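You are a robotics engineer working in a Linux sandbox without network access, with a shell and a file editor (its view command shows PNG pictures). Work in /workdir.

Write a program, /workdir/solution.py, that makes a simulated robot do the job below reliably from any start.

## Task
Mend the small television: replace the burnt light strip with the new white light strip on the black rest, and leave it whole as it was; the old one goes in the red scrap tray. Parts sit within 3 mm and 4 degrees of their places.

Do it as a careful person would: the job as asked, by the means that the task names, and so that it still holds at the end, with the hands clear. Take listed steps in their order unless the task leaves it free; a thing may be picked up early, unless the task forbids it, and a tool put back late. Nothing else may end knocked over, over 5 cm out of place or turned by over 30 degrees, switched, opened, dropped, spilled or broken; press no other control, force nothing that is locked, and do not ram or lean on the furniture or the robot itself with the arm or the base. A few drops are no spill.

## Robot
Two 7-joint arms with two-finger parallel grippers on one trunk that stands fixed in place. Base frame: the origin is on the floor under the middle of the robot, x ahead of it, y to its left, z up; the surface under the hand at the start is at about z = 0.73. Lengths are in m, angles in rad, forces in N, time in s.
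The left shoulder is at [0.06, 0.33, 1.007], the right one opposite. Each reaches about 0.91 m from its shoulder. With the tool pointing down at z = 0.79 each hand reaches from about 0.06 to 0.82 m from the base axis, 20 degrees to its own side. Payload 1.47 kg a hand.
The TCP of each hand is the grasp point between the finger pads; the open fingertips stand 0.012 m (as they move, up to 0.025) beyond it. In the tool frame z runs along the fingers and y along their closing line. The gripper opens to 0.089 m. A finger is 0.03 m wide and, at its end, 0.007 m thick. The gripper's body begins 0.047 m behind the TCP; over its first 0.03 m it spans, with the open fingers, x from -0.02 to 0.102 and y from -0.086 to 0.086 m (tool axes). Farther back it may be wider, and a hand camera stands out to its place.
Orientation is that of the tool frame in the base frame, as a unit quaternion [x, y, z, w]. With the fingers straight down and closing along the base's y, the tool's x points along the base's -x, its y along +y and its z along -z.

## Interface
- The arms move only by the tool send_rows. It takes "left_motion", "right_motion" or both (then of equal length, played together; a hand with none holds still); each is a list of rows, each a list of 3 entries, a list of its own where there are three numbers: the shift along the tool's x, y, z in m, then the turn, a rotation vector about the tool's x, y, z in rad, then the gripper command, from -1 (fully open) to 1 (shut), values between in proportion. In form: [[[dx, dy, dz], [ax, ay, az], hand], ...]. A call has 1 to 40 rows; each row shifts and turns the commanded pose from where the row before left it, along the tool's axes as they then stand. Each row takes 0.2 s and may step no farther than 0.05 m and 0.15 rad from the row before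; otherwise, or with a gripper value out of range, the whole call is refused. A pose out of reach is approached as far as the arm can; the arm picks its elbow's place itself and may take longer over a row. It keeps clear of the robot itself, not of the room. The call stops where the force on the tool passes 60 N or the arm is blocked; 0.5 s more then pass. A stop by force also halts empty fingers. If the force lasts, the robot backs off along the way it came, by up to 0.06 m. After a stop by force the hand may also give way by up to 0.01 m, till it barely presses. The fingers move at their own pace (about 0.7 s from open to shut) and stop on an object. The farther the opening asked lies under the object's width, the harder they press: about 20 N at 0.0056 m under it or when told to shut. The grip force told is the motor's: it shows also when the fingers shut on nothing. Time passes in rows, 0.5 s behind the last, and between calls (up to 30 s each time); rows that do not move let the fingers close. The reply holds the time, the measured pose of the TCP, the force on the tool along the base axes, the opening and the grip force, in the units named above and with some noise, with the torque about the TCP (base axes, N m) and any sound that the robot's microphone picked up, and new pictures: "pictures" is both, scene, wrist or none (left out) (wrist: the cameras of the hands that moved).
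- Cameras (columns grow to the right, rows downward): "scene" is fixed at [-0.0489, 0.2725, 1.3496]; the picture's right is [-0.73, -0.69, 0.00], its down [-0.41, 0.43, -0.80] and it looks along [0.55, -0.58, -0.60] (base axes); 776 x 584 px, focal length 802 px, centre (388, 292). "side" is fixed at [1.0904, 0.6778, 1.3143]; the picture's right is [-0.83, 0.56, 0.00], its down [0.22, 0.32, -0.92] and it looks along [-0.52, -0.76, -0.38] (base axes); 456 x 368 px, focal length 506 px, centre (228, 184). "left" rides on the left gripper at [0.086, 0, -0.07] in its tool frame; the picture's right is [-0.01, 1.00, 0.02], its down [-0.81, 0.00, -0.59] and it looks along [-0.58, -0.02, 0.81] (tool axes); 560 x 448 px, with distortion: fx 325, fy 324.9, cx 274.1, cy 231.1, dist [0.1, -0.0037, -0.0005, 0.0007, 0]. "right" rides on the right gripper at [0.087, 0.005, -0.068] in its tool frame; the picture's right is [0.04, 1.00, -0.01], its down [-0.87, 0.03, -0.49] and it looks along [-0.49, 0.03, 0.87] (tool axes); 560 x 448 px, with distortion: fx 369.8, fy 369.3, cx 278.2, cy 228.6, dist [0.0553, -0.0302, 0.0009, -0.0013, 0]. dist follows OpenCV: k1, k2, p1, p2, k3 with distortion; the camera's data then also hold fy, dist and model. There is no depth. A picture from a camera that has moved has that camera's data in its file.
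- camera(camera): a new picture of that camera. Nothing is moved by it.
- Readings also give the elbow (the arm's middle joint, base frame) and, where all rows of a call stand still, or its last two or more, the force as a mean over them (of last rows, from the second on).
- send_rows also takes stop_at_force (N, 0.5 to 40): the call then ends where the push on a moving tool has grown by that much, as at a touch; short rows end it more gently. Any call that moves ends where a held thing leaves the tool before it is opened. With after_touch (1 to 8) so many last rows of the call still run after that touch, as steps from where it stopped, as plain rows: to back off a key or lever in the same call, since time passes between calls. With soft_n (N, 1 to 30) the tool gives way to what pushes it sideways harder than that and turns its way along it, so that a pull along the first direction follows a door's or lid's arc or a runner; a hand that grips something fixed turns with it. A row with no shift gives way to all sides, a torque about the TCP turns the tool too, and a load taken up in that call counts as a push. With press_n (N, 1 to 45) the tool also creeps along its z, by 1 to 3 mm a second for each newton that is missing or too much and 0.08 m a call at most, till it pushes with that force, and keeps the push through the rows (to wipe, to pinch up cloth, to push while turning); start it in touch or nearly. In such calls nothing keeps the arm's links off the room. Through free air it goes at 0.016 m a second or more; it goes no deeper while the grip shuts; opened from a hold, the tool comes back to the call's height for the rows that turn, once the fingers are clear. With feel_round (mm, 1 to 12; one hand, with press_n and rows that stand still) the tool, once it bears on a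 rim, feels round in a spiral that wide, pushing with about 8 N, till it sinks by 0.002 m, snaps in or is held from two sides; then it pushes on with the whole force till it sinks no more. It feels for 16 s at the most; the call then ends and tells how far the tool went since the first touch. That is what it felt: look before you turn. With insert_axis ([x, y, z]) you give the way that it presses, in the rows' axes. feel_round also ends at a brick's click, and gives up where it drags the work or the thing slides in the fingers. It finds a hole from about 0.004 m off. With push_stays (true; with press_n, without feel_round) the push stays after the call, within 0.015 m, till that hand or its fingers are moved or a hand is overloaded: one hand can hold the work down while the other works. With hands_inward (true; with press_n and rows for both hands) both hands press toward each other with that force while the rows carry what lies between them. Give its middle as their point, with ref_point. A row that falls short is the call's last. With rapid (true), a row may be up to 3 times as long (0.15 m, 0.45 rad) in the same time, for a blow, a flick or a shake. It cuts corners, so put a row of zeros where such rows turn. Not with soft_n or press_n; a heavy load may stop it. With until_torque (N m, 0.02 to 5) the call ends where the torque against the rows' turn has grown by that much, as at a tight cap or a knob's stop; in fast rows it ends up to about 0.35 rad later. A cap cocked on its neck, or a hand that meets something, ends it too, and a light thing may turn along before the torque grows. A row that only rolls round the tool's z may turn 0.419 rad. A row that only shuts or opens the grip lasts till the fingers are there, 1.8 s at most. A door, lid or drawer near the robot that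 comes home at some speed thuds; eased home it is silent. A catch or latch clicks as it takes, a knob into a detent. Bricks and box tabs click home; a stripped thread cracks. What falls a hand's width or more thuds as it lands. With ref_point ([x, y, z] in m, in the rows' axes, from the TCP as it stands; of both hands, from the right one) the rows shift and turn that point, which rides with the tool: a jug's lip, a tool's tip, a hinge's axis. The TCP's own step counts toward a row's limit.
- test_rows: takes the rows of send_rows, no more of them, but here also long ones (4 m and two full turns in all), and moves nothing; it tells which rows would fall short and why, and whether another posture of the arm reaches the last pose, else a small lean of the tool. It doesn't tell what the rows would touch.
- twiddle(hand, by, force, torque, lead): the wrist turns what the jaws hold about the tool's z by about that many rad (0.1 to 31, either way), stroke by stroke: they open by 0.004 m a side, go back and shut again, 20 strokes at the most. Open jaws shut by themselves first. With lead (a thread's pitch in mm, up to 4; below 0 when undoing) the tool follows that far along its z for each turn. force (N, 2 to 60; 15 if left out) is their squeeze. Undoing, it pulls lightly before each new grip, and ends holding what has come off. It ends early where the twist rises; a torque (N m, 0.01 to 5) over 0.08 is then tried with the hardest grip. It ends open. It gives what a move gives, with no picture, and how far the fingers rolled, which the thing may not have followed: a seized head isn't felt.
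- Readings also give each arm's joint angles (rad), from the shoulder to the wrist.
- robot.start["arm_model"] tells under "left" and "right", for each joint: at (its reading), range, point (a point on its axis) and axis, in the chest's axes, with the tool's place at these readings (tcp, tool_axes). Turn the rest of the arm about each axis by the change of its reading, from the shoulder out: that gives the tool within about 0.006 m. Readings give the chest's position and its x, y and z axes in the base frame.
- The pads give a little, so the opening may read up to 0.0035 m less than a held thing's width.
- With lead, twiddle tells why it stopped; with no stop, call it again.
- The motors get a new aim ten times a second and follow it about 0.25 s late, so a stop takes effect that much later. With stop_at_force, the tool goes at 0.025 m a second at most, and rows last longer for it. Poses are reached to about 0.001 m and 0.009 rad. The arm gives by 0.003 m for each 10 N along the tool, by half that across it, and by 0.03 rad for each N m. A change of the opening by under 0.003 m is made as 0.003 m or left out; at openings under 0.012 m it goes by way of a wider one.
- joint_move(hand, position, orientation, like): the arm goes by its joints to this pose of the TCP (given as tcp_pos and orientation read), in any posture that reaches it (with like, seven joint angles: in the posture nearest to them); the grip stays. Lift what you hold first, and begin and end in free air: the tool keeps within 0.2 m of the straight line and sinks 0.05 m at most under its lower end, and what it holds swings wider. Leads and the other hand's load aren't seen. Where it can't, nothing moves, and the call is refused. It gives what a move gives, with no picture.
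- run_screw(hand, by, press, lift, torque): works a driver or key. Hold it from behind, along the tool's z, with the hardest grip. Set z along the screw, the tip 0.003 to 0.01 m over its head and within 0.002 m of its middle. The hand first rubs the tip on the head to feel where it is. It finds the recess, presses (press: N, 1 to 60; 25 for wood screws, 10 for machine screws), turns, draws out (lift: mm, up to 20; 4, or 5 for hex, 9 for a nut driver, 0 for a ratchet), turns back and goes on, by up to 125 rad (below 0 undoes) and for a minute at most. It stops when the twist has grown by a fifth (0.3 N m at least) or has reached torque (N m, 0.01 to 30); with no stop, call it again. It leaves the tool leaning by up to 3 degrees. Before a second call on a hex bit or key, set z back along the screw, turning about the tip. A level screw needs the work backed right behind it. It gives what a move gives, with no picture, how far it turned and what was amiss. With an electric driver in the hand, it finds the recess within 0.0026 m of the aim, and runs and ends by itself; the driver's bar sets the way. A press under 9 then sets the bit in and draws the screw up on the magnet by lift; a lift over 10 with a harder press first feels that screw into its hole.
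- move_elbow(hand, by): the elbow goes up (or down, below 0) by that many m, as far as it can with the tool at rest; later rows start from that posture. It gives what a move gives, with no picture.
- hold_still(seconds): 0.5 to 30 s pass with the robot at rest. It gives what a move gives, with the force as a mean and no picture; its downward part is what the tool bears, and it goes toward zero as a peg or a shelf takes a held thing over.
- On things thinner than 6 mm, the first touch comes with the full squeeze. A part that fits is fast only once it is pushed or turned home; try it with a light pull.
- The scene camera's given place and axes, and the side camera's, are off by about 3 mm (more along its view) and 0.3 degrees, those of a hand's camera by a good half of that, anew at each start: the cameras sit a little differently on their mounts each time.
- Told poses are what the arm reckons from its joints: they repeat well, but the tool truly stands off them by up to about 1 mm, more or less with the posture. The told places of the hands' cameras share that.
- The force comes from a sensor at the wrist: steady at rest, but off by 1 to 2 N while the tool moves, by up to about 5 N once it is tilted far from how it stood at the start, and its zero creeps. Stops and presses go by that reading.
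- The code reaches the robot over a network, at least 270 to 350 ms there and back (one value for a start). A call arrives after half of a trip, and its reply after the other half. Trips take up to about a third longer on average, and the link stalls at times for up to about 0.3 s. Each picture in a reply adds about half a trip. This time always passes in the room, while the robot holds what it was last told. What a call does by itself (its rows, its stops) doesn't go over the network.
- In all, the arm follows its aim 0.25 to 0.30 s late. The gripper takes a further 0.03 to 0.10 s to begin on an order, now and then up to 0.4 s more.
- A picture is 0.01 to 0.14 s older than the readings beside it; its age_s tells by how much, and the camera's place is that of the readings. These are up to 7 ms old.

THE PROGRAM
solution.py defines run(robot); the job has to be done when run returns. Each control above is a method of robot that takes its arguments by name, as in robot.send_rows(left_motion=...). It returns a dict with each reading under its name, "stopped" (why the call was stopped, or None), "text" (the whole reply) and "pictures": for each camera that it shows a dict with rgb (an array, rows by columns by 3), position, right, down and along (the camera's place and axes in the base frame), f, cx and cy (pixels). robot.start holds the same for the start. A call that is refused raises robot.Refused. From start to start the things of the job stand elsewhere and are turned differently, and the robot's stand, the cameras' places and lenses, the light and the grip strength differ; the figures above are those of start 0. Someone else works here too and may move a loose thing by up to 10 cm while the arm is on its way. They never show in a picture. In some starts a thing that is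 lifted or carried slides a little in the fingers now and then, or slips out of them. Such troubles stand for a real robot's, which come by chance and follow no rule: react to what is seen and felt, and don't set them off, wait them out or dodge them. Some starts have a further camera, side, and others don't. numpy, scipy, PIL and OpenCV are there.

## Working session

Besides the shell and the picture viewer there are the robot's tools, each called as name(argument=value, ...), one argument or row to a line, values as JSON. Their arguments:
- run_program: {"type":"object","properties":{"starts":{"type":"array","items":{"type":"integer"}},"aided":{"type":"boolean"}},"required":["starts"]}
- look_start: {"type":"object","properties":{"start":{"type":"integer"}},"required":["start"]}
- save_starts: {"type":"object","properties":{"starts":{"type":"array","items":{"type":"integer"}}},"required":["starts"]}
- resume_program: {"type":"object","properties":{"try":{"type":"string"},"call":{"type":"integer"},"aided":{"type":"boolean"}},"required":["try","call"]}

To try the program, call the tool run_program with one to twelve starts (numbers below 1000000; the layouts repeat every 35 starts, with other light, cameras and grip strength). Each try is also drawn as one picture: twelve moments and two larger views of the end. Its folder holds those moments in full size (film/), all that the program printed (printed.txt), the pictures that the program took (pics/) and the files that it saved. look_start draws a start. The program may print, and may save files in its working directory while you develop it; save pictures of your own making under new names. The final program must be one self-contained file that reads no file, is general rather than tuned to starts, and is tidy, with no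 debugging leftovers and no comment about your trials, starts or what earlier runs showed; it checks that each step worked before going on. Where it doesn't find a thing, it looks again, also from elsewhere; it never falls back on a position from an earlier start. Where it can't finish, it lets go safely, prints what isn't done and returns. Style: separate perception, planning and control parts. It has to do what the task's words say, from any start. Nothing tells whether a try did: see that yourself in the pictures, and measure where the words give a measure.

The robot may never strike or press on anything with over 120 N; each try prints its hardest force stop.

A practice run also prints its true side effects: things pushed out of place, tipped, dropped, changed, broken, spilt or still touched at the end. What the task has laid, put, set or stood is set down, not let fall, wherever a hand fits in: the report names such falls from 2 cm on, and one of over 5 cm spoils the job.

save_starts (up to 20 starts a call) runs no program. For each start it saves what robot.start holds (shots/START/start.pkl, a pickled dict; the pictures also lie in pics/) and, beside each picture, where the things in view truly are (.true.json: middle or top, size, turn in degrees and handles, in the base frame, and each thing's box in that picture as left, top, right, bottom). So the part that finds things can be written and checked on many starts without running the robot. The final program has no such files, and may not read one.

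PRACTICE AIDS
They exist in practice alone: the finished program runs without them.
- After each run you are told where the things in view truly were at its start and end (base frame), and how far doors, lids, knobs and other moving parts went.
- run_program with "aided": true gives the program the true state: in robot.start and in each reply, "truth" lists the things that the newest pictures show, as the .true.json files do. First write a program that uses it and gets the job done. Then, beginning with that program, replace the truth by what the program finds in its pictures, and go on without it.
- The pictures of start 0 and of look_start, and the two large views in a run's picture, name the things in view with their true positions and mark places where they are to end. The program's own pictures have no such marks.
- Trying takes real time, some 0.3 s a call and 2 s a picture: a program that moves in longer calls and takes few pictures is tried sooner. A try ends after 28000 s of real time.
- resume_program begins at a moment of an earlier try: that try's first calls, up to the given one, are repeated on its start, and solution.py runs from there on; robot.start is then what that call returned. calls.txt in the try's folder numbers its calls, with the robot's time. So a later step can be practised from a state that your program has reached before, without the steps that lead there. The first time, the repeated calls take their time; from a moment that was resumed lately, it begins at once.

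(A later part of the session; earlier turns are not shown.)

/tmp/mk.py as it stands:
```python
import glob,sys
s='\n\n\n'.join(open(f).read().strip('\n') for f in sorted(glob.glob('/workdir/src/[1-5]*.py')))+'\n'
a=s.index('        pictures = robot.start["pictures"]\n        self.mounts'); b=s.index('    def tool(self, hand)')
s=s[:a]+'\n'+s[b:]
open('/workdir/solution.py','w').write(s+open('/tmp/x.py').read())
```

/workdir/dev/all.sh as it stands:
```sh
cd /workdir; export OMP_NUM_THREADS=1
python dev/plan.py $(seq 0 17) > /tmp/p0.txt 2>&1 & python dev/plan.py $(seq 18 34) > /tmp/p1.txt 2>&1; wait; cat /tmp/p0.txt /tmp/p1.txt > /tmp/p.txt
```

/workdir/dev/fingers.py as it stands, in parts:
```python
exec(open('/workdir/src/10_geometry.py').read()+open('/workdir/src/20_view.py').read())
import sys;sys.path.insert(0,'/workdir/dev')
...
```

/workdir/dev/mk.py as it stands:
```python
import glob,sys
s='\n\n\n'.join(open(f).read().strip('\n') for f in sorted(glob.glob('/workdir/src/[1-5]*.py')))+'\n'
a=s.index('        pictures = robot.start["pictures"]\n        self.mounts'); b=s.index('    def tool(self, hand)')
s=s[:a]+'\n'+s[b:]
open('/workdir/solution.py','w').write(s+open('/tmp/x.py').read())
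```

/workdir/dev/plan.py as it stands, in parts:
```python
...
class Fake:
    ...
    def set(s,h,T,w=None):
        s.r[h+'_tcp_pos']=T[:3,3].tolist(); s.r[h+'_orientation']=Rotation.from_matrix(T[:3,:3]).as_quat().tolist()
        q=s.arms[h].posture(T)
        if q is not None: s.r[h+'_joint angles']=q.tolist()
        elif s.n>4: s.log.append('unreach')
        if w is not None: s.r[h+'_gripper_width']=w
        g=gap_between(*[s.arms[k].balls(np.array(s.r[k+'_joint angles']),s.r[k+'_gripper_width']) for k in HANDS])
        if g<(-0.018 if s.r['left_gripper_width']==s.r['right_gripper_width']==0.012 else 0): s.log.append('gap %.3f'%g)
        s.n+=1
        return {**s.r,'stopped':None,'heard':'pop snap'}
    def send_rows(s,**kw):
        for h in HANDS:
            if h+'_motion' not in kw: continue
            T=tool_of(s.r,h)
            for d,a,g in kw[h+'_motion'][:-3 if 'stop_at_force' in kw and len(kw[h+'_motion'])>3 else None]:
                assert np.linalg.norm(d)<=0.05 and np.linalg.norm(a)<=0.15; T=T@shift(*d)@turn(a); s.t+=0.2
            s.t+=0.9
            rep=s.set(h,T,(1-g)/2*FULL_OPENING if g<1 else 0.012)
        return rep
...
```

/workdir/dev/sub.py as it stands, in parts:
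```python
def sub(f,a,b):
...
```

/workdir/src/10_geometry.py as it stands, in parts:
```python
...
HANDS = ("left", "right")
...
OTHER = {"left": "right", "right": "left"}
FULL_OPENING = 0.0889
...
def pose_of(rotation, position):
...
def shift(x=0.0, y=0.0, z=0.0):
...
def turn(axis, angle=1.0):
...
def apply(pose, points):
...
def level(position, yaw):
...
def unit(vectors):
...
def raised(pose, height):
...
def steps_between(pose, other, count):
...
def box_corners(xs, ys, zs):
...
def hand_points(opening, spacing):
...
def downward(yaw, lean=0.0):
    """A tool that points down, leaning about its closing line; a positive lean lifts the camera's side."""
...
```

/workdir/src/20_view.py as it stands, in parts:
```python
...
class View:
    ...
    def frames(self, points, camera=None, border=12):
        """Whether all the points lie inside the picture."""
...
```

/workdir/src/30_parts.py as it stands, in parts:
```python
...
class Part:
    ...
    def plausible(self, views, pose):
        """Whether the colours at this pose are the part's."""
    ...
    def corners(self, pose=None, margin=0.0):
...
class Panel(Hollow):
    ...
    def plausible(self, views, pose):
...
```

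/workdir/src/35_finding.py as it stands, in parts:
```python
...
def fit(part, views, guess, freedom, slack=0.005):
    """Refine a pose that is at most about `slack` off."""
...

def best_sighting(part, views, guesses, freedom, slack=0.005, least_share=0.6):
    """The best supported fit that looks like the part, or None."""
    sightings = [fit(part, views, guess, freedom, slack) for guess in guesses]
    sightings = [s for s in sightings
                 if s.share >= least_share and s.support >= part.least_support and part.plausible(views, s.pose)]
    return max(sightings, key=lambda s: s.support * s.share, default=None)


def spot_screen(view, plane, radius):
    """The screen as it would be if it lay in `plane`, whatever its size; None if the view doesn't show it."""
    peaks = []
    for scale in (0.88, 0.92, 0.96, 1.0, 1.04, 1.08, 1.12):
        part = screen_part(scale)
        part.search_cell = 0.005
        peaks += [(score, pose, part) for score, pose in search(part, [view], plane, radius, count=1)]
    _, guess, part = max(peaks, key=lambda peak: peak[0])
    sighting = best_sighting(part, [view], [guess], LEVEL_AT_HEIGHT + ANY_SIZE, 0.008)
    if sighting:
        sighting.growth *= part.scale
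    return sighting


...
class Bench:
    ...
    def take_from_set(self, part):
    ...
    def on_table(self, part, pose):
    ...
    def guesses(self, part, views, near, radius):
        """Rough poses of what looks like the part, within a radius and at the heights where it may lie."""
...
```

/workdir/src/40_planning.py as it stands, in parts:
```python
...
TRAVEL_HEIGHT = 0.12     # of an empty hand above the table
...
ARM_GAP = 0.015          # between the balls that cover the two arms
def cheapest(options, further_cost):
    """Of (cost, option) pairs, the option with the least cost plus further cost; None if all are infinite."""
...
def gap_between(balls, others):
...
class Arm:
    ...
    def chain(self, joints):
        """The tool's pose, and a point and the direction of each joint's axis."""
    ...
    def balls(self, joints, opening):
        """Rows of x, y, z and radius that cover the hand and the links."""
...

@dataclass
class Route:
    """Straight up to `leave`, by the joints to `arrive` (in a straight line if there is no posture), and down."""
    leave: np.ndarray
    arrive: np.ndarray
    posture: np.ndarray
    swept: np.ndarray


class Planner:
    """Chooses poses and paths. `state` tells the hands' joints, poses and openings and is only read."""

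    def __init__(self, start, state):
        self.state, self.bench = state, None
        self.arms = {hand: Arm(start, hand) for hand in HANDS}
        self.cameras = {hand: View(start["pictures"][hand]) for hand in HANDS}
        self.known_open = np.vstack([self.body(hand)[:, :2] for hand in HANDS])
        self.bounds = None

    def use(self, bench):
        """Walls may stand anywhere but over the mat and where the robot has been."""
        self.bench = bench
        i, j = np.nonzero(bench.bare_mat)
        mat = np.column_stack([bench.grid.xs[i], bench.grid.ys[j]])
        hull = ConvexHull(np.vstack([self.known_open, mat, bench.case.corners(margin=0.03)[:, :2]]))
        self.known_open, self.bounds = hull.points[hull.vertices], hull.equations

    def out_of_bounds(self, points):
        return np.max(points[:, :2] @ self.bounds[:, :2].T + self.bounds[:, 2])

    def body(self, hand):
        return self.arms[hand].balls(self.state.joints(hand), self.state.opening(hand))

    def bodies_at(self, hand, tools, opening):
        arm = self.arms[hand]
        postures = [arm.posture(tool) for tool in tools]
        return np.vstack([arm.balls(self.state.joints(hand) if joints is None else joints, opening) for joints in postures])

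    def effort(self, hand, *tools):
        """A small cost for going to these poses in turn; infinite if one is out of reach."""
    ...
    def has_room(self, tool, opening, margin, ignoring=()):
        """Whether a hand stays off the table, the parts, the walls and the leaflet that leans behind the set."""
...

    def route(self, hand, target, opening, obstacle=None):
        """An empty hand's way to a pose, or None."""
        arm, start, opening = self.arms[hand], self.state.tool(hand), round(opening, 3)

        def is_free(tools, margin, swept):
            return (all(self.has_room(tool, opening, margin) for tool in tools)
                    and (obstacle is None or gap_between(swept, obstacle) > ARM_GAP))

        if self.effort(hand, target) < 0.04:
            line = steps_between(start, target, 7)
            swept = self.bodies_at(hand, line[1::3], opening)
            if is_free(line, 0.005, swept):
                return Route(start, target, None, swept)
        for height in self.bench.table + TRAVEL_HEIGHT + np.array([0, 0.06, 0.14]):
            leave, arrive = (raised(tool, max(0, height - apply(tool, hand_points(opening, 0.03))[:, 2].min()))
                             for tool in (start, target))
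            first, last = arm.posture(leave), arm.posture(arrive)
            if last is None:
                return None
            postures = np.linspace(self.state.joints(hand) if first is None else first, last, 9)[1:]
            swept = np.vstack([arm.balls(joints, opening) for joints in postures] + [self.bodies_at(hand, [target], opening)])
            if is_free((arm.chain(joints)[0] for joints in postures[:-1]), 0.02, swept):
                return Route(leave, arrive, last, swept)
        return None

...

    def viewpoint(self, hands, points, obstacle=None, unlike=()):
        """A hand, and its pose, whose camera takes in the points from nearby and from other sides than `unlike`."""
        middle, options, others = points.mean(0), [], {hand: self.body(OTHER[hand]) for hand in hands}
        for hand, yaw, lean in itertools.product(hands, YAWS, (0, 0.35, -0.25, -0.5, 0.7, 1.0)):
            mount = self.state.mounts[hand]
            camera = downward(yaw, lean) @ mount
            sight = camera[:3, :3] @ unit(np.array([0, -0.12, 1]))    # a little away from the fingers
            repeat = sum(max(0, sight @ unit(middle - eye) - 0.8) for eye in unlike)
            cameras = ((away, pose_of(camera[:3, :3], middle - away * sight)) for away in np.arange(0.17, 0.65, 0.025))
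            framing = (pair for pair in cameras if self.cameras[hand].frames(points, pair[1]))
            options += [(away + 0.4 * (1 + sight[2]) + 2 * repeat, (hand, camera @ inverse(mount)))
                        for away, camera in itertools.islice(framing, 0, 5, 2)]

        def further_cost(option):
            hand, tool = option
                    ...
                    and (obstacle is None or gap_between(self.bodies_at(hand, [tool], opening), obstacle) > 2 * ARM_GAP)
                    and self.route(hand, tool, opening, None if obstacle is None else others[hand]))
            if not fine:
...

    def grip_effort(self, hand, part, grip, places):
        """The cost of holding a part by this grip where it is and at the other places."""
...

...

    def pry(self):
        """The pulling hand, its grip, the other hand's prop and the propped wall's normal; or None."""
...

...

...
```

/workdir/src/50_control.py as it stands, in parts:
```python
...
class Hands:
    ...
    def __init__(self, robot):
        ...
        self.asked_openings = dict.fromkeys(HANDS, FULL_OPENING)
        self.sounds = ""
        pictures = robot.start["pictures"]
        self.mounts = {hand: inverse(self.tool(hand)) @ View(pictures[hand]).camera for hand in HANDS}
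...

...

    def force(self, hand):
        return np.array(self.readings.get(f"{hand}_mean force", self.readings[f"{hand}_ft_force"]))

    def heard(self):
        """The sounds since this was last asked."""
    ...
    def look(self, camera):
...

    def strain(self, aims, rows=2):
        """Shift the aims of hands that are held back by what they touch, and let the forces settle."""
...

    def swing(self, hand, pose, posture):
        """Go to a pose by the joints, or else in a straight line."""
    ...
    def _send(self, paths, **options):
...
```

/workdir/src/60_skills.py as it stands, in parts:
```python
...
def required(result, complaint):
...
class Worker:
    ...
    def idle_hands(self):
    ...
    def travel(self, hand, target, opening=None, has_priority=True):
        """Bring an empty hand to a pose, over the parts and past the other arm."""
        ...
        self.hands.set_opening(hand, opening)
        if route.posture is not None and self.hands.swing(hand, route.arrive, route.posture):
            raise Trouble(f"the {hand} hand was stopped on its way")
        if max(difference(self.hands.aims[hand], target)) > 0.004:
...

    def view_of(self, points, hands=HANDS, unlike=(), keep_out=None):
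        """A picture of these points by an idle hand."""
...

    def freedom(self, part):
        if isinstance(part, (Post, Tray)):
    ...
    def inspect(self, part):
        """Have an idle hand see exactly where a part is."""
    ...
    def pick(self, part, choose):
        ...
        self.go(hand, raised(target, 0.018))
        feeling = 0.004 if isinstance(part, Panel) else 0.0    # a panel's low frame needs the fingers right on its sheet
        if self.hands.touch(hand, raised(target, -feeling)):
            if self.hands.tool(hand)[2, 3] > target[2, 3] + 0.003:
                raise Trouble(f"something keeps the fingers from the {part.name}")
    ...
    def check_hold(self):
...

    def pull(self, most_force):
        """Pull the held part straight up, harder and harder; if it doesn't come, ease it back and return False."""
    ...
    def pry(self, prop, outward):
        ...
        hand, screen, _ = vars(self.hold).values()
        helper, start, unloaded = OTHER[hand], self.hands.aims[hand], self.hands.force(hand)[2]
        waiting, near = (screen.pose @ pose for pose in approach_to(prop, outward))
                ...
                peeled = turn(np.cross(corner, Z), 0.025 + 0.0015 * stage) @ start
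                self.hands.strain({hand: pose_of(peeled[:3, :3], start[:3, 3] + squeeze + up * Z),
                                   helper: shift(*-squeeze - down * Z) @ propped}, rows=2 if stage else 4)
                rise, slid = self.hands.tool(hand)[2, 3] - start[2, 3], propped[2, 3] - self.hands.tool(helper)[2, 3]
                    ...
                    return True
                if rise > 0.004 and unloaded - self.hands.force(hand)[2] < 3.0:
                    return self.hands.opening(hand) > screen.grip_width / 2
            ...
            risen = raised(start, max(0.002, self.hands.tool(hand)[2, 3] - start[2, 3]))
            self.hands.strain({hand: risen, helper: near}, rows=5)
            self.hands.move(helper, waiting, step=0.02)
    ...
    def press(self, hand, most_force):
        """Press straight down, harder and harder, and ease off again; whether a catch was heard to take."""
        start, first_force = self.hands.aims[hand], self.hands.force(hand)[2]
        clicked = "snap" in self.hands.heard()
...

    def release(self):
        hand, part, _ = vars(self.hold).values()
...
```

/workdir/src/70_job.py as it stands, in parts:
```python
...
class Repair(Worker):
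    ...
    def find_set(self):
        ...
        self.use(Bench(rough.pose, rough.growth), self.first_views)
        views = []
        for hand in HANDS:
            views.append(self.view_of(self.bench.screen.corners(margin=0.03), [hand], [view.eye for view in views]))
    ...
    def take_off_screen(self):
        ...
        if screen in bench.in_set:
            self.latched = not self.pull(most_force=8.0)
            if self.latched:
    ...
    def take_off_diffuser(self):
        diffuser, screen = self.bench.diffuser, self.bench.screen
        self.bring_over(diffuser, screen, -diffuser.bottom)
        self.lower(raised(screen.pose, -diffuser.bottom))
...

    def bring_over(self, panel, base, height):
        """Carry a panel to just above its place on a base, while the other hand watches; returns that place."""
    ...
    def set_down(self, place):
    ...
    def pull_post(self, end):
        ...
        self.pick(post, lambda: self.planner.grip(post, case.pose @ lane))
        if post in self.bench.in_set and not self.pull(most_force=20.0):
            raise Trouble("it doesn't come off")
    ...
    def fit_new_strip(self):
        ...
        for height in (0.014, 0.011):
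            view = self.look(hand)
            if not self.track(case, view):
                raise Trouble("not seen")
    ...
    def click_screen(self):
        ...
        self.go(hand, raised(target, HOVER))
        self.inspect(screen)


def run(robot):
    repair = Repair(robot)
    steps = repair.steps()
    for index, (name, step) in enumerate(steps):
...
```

```bash
cd /workdir
cat > /tmp/e1.py <<'E'
exec(open('/workdir/dev/sub.py').read())
G='src/10_geometry.py'; F='src/35_finding.py'; P='src/40_planning.py'; C='src/50_control.py'; S='src/60_skills.py'; J='src/70_job.py'
def cut(f,a,b,new):
    s=open('/workdir/'+f).read(); i=s.index(a); j=s.index(b,i); open('/workdir/'+f,'w').write(s[:i]+new+s[j:])
open('/workdir/dev/sub.py','a').write('''
G='src/10_geometry.py'; V='src/20_view.py'; T='src/30_parts.py'; F='src/35_finding.py'; P='src/40_planning.py'; C='src/50_control.py'; S='src/60_skills.py'; J='src/70_job.py'
def cut(f,a,b,new):
    s=open('/workdir/'+f).read(); i=s.index(a); j=s.index(b,i) if b else len(s); open('/workdir/'+f,'w').write(s[:i]+new+s[j:])
''')
cut(C,'    def strain(','    def swing(','''    def strain(self, ways, rows=2):
        """Lead the aims of hands that are held back by what they touch through poses, and let the forces settle."""
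        paths = {hand: [self.aims[hand]] for hand in ways}
        for hand, poses in ways.items():
            for pose in poses:
                paths[hand] += steps_between(paths[hand][-1], pose, rows)[1:]
        stopped = self._send({hand: path + path[-1:] * 3 for hand, path in paths.items()})
        self.aims.update({hand: self.tool(hand) if stopped else path[-1] for hand, path in paths.items()})
        return stopped

''')
cut(S,'    def pull(self','    def pry(self','''    def pull(self, most_load, twist=0.0):
        """Draw the held part out of its seat, twisting it to and fro. It is free once it has risen with no more than
        its own load; else it is eased back and False is returned."""
        hand, part, grip = vars(self.hold).values()
        seated, start = part.pose, self.hands.aims[hand]
        for height in np.arange(0.005, 0.0125, 0.001 if twist else 0.003):
            self.hands.strain({hand: [raised(seated, height) @ turn(Z, angle) @ grip for angle in (twist, -twist, 0)]}, rows=4)
            if self.hands.tool(hand)[2, 3] > start[2, 3] + 0.0045 and self.hands.load(hand) < most_load:
                self.check_hold()
                self.bench.take_from_set(part)
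                return True
        self.hands.strain({hand: [start]}, rows=6)
        return False

''')
sub(S,"helper, start, unloaded = OTHER[hand], self.hands.aims[hand], self.hands.force(hand)[2]","helper, start = OTHER[hand], self.hands.aims[hand]")
sub(S,"unloaded - self.hands.force(hand)[2] < 3.0","self.hands.load(hand) < 3.0")
sub(S,'''{hand: pose_of(peeled[:3, :3], start[:3, 3] + squeeze + up * Z),
                                   helper: shift(*-squeeze - down * Z) @ propped}''','''{hand: [pose_of(peeled[:3, :3], start[:3, 3] + squeeze + up * Z)],
                                   helper: [shift(*-squeeze - down * Z) @ propped]}''')
sub(S,"{hand: risen, helper: near}","{hand: [risen], helper: [near]}")
cut(S,'        start, first_force =','    def release','''        start, clicked = self.hands.aims[hand], "snap" in self.hands.heard()
        for depth in np.arange(0.002, 0.03, 0.002):
            if clicked or -self.hands.load(hand) > most_force:
                break
            self.hands.strain({hand: [raised(start, -depth)]})
            clicked = "snap" in self.hands.heard()
        self.hands.strain({hand: [raised(start, self.hands.tool(hand)[2, 3] - start[2, 3])]})
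        return clicked

''')
sub(C,'''    def force(self, hand):
        return np.array(self.readings.get(f"{hand}_mean force", self.readings[f"{hand}_ft_force"]))
''','''    def load(self, hand):
        """The downward force on a hand, counted from the last `tare`."""
        return -self.readings.get(f"{hand}_mean force", self.readings[f"{hand}_ft_force"])[2] - self.zero_loads[hand]

    def tare(self, hand):
        self.zero_loads[hand] += self.load(hand)
''')
sub(C,'''        self.sounds = ""
        pictures''','''        self.zero_loads, self.sounds = dict.fromkeys(HANDS, 0.0), ""
        pictures''')
sub(S,'''            view = self.look(hand)
            if part in self.bench.in_set and not''','''            self.hands.tare(hand)
            view = self.look(hand)
            if part in self.bench.in_set and not''')
sub(S,"feeling = 0.004 if","feeling = 0.007 if")
sub(S,"target[2, 3] + 0.003:","target[2, 3] + 0.004:")
sub(J,"self.pull(most_force=8.0)","self.pull(most_load=4.5)")
sub(J,"self.pull(most_force=20.0)","self.pull(most_load=2.0, twist=0.25)")

# routing
cut(P,'@dataclass\nclass Route:','class Planner','''@dataclass
class Route:
    """Straight up to `leave`, by the joints through the (pose, posture) stations, and straight on to the target."""
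    leave: np.ndarray
    stations: list
    swept: np.ndarray


''')
cut(P,'    def route(self','    def viewpoint(','''    def swing_room(self, hand, postures, opening, obstacle):
        """Balls that cover an arm as it swings through these postures; None if it would meet something."""
        arm, swept = self.arms[hand], []
        for first, last in zip(postures, postures[1:]):
            for joints in np.linspace(first, last, 3 + int(np.abs(last - first).max() / 0.2))[:0:-1]:
                swept.append(arm.balls(joints, opening))
                if (obstacle is not None and gap_between(swept[-1], obstacle) < ARM_GAP
                        or not self.has_room(arm.chain(joints)[0], opening, 0.02)):
                    return None
        return np.vstack(swept)

    def route(self, hand, target, opening, obstacle=None, detours=True):
        """An empty hand's way to a pose: straight, else in one swing above the parts, else in two. None if blocked."""
        arm, start, opening = self.arms[hand], self.state.tool(hand), round(opening, 3)
        if self.effort(hand, target) < 0.04:
            line = steps_between(start, target, 9)
            swept = self.bodies_at(hand, line[1::2], opening)
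            if (all(self.has_room(tool, opening, 0.005) for tool in line)
                    and (obstacle is None or gap_between(swept, obstacle) > ARM_GAP)):
                return Route(start, [], swept)
        leave, arrive = (raised(tool, max(0, self.bench.table + TRAVEL_HEIGHT - apply(tool, hand_points(opening, 0.03))[:, 2].min()))
                         for tool in (start, target))
        first, last = arm.posture(leave), arm.posture(arrive)
        if last is None:
            return None
        first = self.state.joints(hand) if first is None else first
        vias = sorted(self.stations[hand] * detours, key=lambda via: np.linalg.norm(via[1] - first) + np.linalg.norm(via[1] - last))
        for stations in [[(arrive, last)]] + [[via, (arrive, last)] for via in vias[:60]]:
            swept = self.swing_room(hand, [first] + [posture for _, posture in stations], opening, obstacle)
            if swept is not None:
                return Route(leave, stations, np.vstack([swept, self.bodies_at(hand, [target], opening)]))
        return None

    def waiting_pose(self, hand, swept):
        """Where a hand can wait while the other arm sweeps this room."""
        opening, other, options = self.state.opening(hand), self.body(OTHER[hand]), []
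        for tool, posture in self.stations[hand]:
            gap = gap_between(self.arms[hand].balls(posture, opening)[::3], swept[::3])
            if gap > 3 * ARM_GAP:
                options.append((0.015 * np.abs(posture - self.state.joints(hand)).sum() - min(gap, 0.1), tool))
        for detours in (False, True):
            for _, tool in sorted(options, key=lambda option: option[0])[:8 if detours else None]:
                if self.route(hand, tool, opening, other, detours):
                    return tool
        return None

''')
sub(P,'''        self.known_open, self.bounds = hull.points[hull.vertices], hull.equations
''','''        self.known_open, self.bounds = hull.points[hull.vertices], hull.equations
        self.stations = {hand: list(self.spread_stations(hand)) for hand in HANDS}

    def spread_stations(self, hand):
        """(pose, posture) pairs well above the table, all round a shoulder, to wait at or to pass through."""
        arm = self.arms[hand]
        for bearing, (reach, height), roll in itertools.product(
                np.radians(np.arange(-90, 91, 18)), ((0.22, 0.22), (0.3, 0.34), (0.36, 0.2), (0.45, 0.36), (0.5, 0.2)), (1, 2, 3)):
            tool = level((*arm.shoulder[:2], self.bench.table + height), bearing) @ shift(reach) @ downward(roll * np.pi / 2)
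            posture = arm.posture(tool) if self.has_room(tool, FULL_OPENING, 0.02) else None
            if posture is not None:
                yield tool, posture
''')
sub(P,"        self.bounds = None\n","        self.bounds = self.stations = None\n")
sub(P,"None if obstacle is None else others[hand]))","None if obstacle is None else others[hand], detours=False))")
sub(P,'''    def grip_effort(''','''    def sidestep(self, hand, points):
        """A pose, turned as the hand is now but well away, from which its camera still takes in the points."""
        def further_cost(tool):
            fine = self.cameras[hand].frames(points, tool @ self.state.mounts[hand])
            return self.effort(hand, tool) if fine and self.has_room(tool, self.state.opening(hand), 0.04) else np.inf
        directions = unit(box_corners(*[(-1, 0, 1)] * 3))
        return cheapest([(-length, shift(*length * direction) @ self.state.tool(hand))
                         for length in (0.18, 0.14, 0.1) for direction in directions if direction.any()], further_cost)

    def grip_effort(''')
sub(S,'''        if route.posture is not None and self.hands.swing(hand, route.arrive, route.posture):
            raise''','''        if any(self.hands.swing(hand, *station) for station in route.stations):
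            raise''')
cut(J,'        views = []\n        for hand in HANDS:','        exact =','''        hand, tool = self.choose_view(self.bench.screen.corners(margin=0.04))
        views = [self.look_from(hand, tool)]
        views.append(self.look_from(hand, required(self.planner.sidestep(hand, self.bench.screen.corners(margin=0.015)), "no view")))
''')
cut(S,'    def view_of(','    def freedom(','''    def choose_view(self, points, unlike=(), keep_out=None):
        """An idle hand, and a pose from which it can see these points."""
        if self.hold:
            keep_out = np.vstack([self.planner.body(self.hold.hand)] + ([] if keep_out is None else [keep_out]))
        return required(self.planner.viewpoint(self.idle_hands(), points, keep_out, unlike), "no camera can get a view")

    def look_from(self, hand, tool):
        self.travel(hand, tool)
        return self.look(hand)

    def view_of(self, points, **wishes):
        return self.look_from(*self.choose_view(points, **wishes))

''')
cut(J,'        self.bring_over(diffuser, screen','    def bring_over','''        self.inspect(screen)
        place = raised(self.bench.on_table(screen, screen.pose), -diffuser.bottom)
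        self.pick(diffuser, lambda: self.planner.grip(diffuser, place))
        self.set_down(place)

''')
cut(F,'def best_sighting(','def spot_screen','''def best_sighting(part, views, guesses, freedom, slack=0.005, least_share=0.6):
    """The best supported fit that looks like the part, or None."""
    def merit(sighting):
        return sighting.support * sighting.share

    sightings = [fit(part, views, guess, freedom, slack) for guess in guesses]
    if sightings and max(sightings, key=merit).share < 0.85:    # a fit may have caught on a neighbouring edge
        guess = guesses[np.argmax([merit(sighting) for sighting in sightings])]
        sightings += [fit(part, views, guess @ shift(*slack * way), freedom, 0.7 * slack) for way in (X, -X, Y, -Y)]
    return max((s for s in sightings if s.share >= least_share and s.support >= part.least_support
                and part.plausible(views, s.pose)), key=merit, default=None)


''')
D='dev/plan.py'
sub(D,"if g<1 else 0.012)","if g<1 else 0.0128)"); sub(D,"(-0.018 if s.r['left_gripper_width']==s.r['right_gripper_width']==0.012 else 0)","(-0.02 if s.r['left_gripper_width']==s.r['right_gripper_width']==0.0128 else 0)")
E
python /tmp/e1.py; time sh dev/all.sh; cat /tmp/p.txt | sed 's/\[\([LR]\)[^]]*\] */\1/g'
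```

```text
0 1 n182 t300 cpu7 RRpark(0.06 -0.28 0) RRRRRRRRW0.40/43 RW0.40/43 R
1 1 n136 t237 cpu5 unreach RRpark(-0.00 0.34 0) RRRRRRRRTROUBLE put back the diffuser: no camera can get a view
2 1 n183 t307 cpu6 Runreach Lpark(-0.02 0.30 0) LLLgap -0.012 gap -0.014 LLLLLW0.30/35 LW0.30/35 L
3 1 n186 t313 cpu7 RLpark(0.02 0.32 0) LLLLRRRLW0.47/11 LW0.47/11 L
4 1 n183 t299 cpu7 LLpark(0.02 0.30 0) LLLLRRRLW0.42/28 LW0.42/28 L
5 1 n73 t140 cpu4 Lunreach Lpark(0.02 0.30 0) LLLTROUBLE put the burnt strip in the scrap tray: the right hand can't make way
6 1 n78 t152 cpu4 LLpark(0.02 -0.30 0) RLLTROUBLE put the burnt strip in the scrap tray: the right hand can't make way
7 1 n139 t245 cpu7 unreach RLpark(-0.08 0.30 0) RRRRRRRRTROUBLE put back the diffuser: no camera can get a view
8 1 n183 t298 cpu8 RLpark(-0.04 0.30 0) LLLLLLLLW0.37/53 LW0.40/53 L
9 1 n184 t302 cpu6 LLpark(0.02 0.30 0) LLLLLLLLW0.34/36 LW0.34/36 L
10 1 n183 t308 cpu7 unreach RLpark(-0.04 0.34 0) LLRRRRRLW0.42/34 LW0.40/48 R
11 1 n182 t303 cpu6 LLpark(-0.08 0.28 -57) LLLLLLLLW0.30/34 LW0.30/34 L
12 1 n12 t18 cpu2 unreach LTROUBLE take off the screen: the right hand has no free way
13 1 n11 t15 cpu3 RTROUBLE take off the screen: the left hand has no free way
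14 1 n178 t294 cpu6 RRpark(-0.00 -0.24 85) RRRRRRRRW0.30/35 RW0.30/35 R
15 1 n178 t293 cpu7 unreach Lunreach unreach unreach unreach gap -0.022 gap -0.022 gap -0.017 Lpark(0.04 0.30 0) LLLLLLLLW0.45/48 LW0.45/48 L
16 1 n181 t306 cpu7 unreach RLpark(-0.00 0.30 0) LRRRRRRLW0.32/30 LW0.32/30 R
17 1 n44 t88 cpu3 RLpark(0.02 0.26 71) TROUBLE take off the diffuser: no hand can get at the diffuser
18 1 n186 t309 cpu7 LRpark(0.02 -0.30 0) RLLLRRRRW0.35/18 RW0.32/35 R
19 1 n31 t64 cpu7 Lunreach LTROUBLE take off the screen: the right hand can't make way
20 1 n39 t79 cpu3 RRpark(-0.00 0.30 0) TROUBLE take off the diffuser: the left hand can't make way
21 1 n189 t314 cpu6 LLpark(0.02 0.30 0) LLRRRLRLW0.32/29 LW0.32/29 L
22 1 n85 t162 cpu4 RLpark(0.04 0.30 0) LLLLTROUBLE put the burnt strip in the scrap tray: the right hand can't make way
23 1 n139 t245 cpu5 RRpark(-0.10 0.28 85) RRRRRRRRTROUBLE put back the diffuser: no camera can get a view
24 1 n180 t298 cpu7 unreach LLpark(-0.00 0.30 0) LLLLLLLLW0.47/51 LW0.45/51 L
25 1 n180 t303 cpu7 RLpark(0.02 0.30 0) LLLLLLLLW0.37/29 LW0.37/29 L
26 1 n183 t297 cpu7 LLpark(-0.00 0.28 0) LLLLLLLLW0.47/15 LW0.42/32 L
27 1 n184 t299 cpu7 LLpark(0.06 0.28 0) LLLLLLLLW0.32/31 LW0.32/31 L
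28 1 n182 t302 cpu9 unreach RLpark(0.02 0.30 0) LLLLRRRLW0.40/38 LW0.42/38 L
29 1 n192 t320 cpu8 RLpark(-0.04 0.30 0) LLRLLLRLW0.40/51 LW0.42/36 L
30 1 n13 t21 cpu2 RTROUBLE take off the screen: the left hand has no free way
31 1 n185 t299 cpu7 unreach RLpark(-0.02 0.28 0) LLLLLLLLW0.35/37 LW0.35/37 L
32 1 n83 t156 cpu5 unreach RRpark(-0.06 0.32 0) RRRgap -0.017 TROUBLE put the burnt strip in the scrap tray: the right hand can't make way
33 1 n78 t153 cpu6 unreach RLpark(-0.04 0.30 0) LRRTROUBLE put the burnt strip in the scrap tray: the right hand can't make way
34 1 n189 t326 cpu7 unreach RLpark(0.02 0.28 -85) LLLRLLLLW0.30/32 LW0.30/32 L
real	1m54.063s
user	3m43.847s
sys	0m0.729s
```

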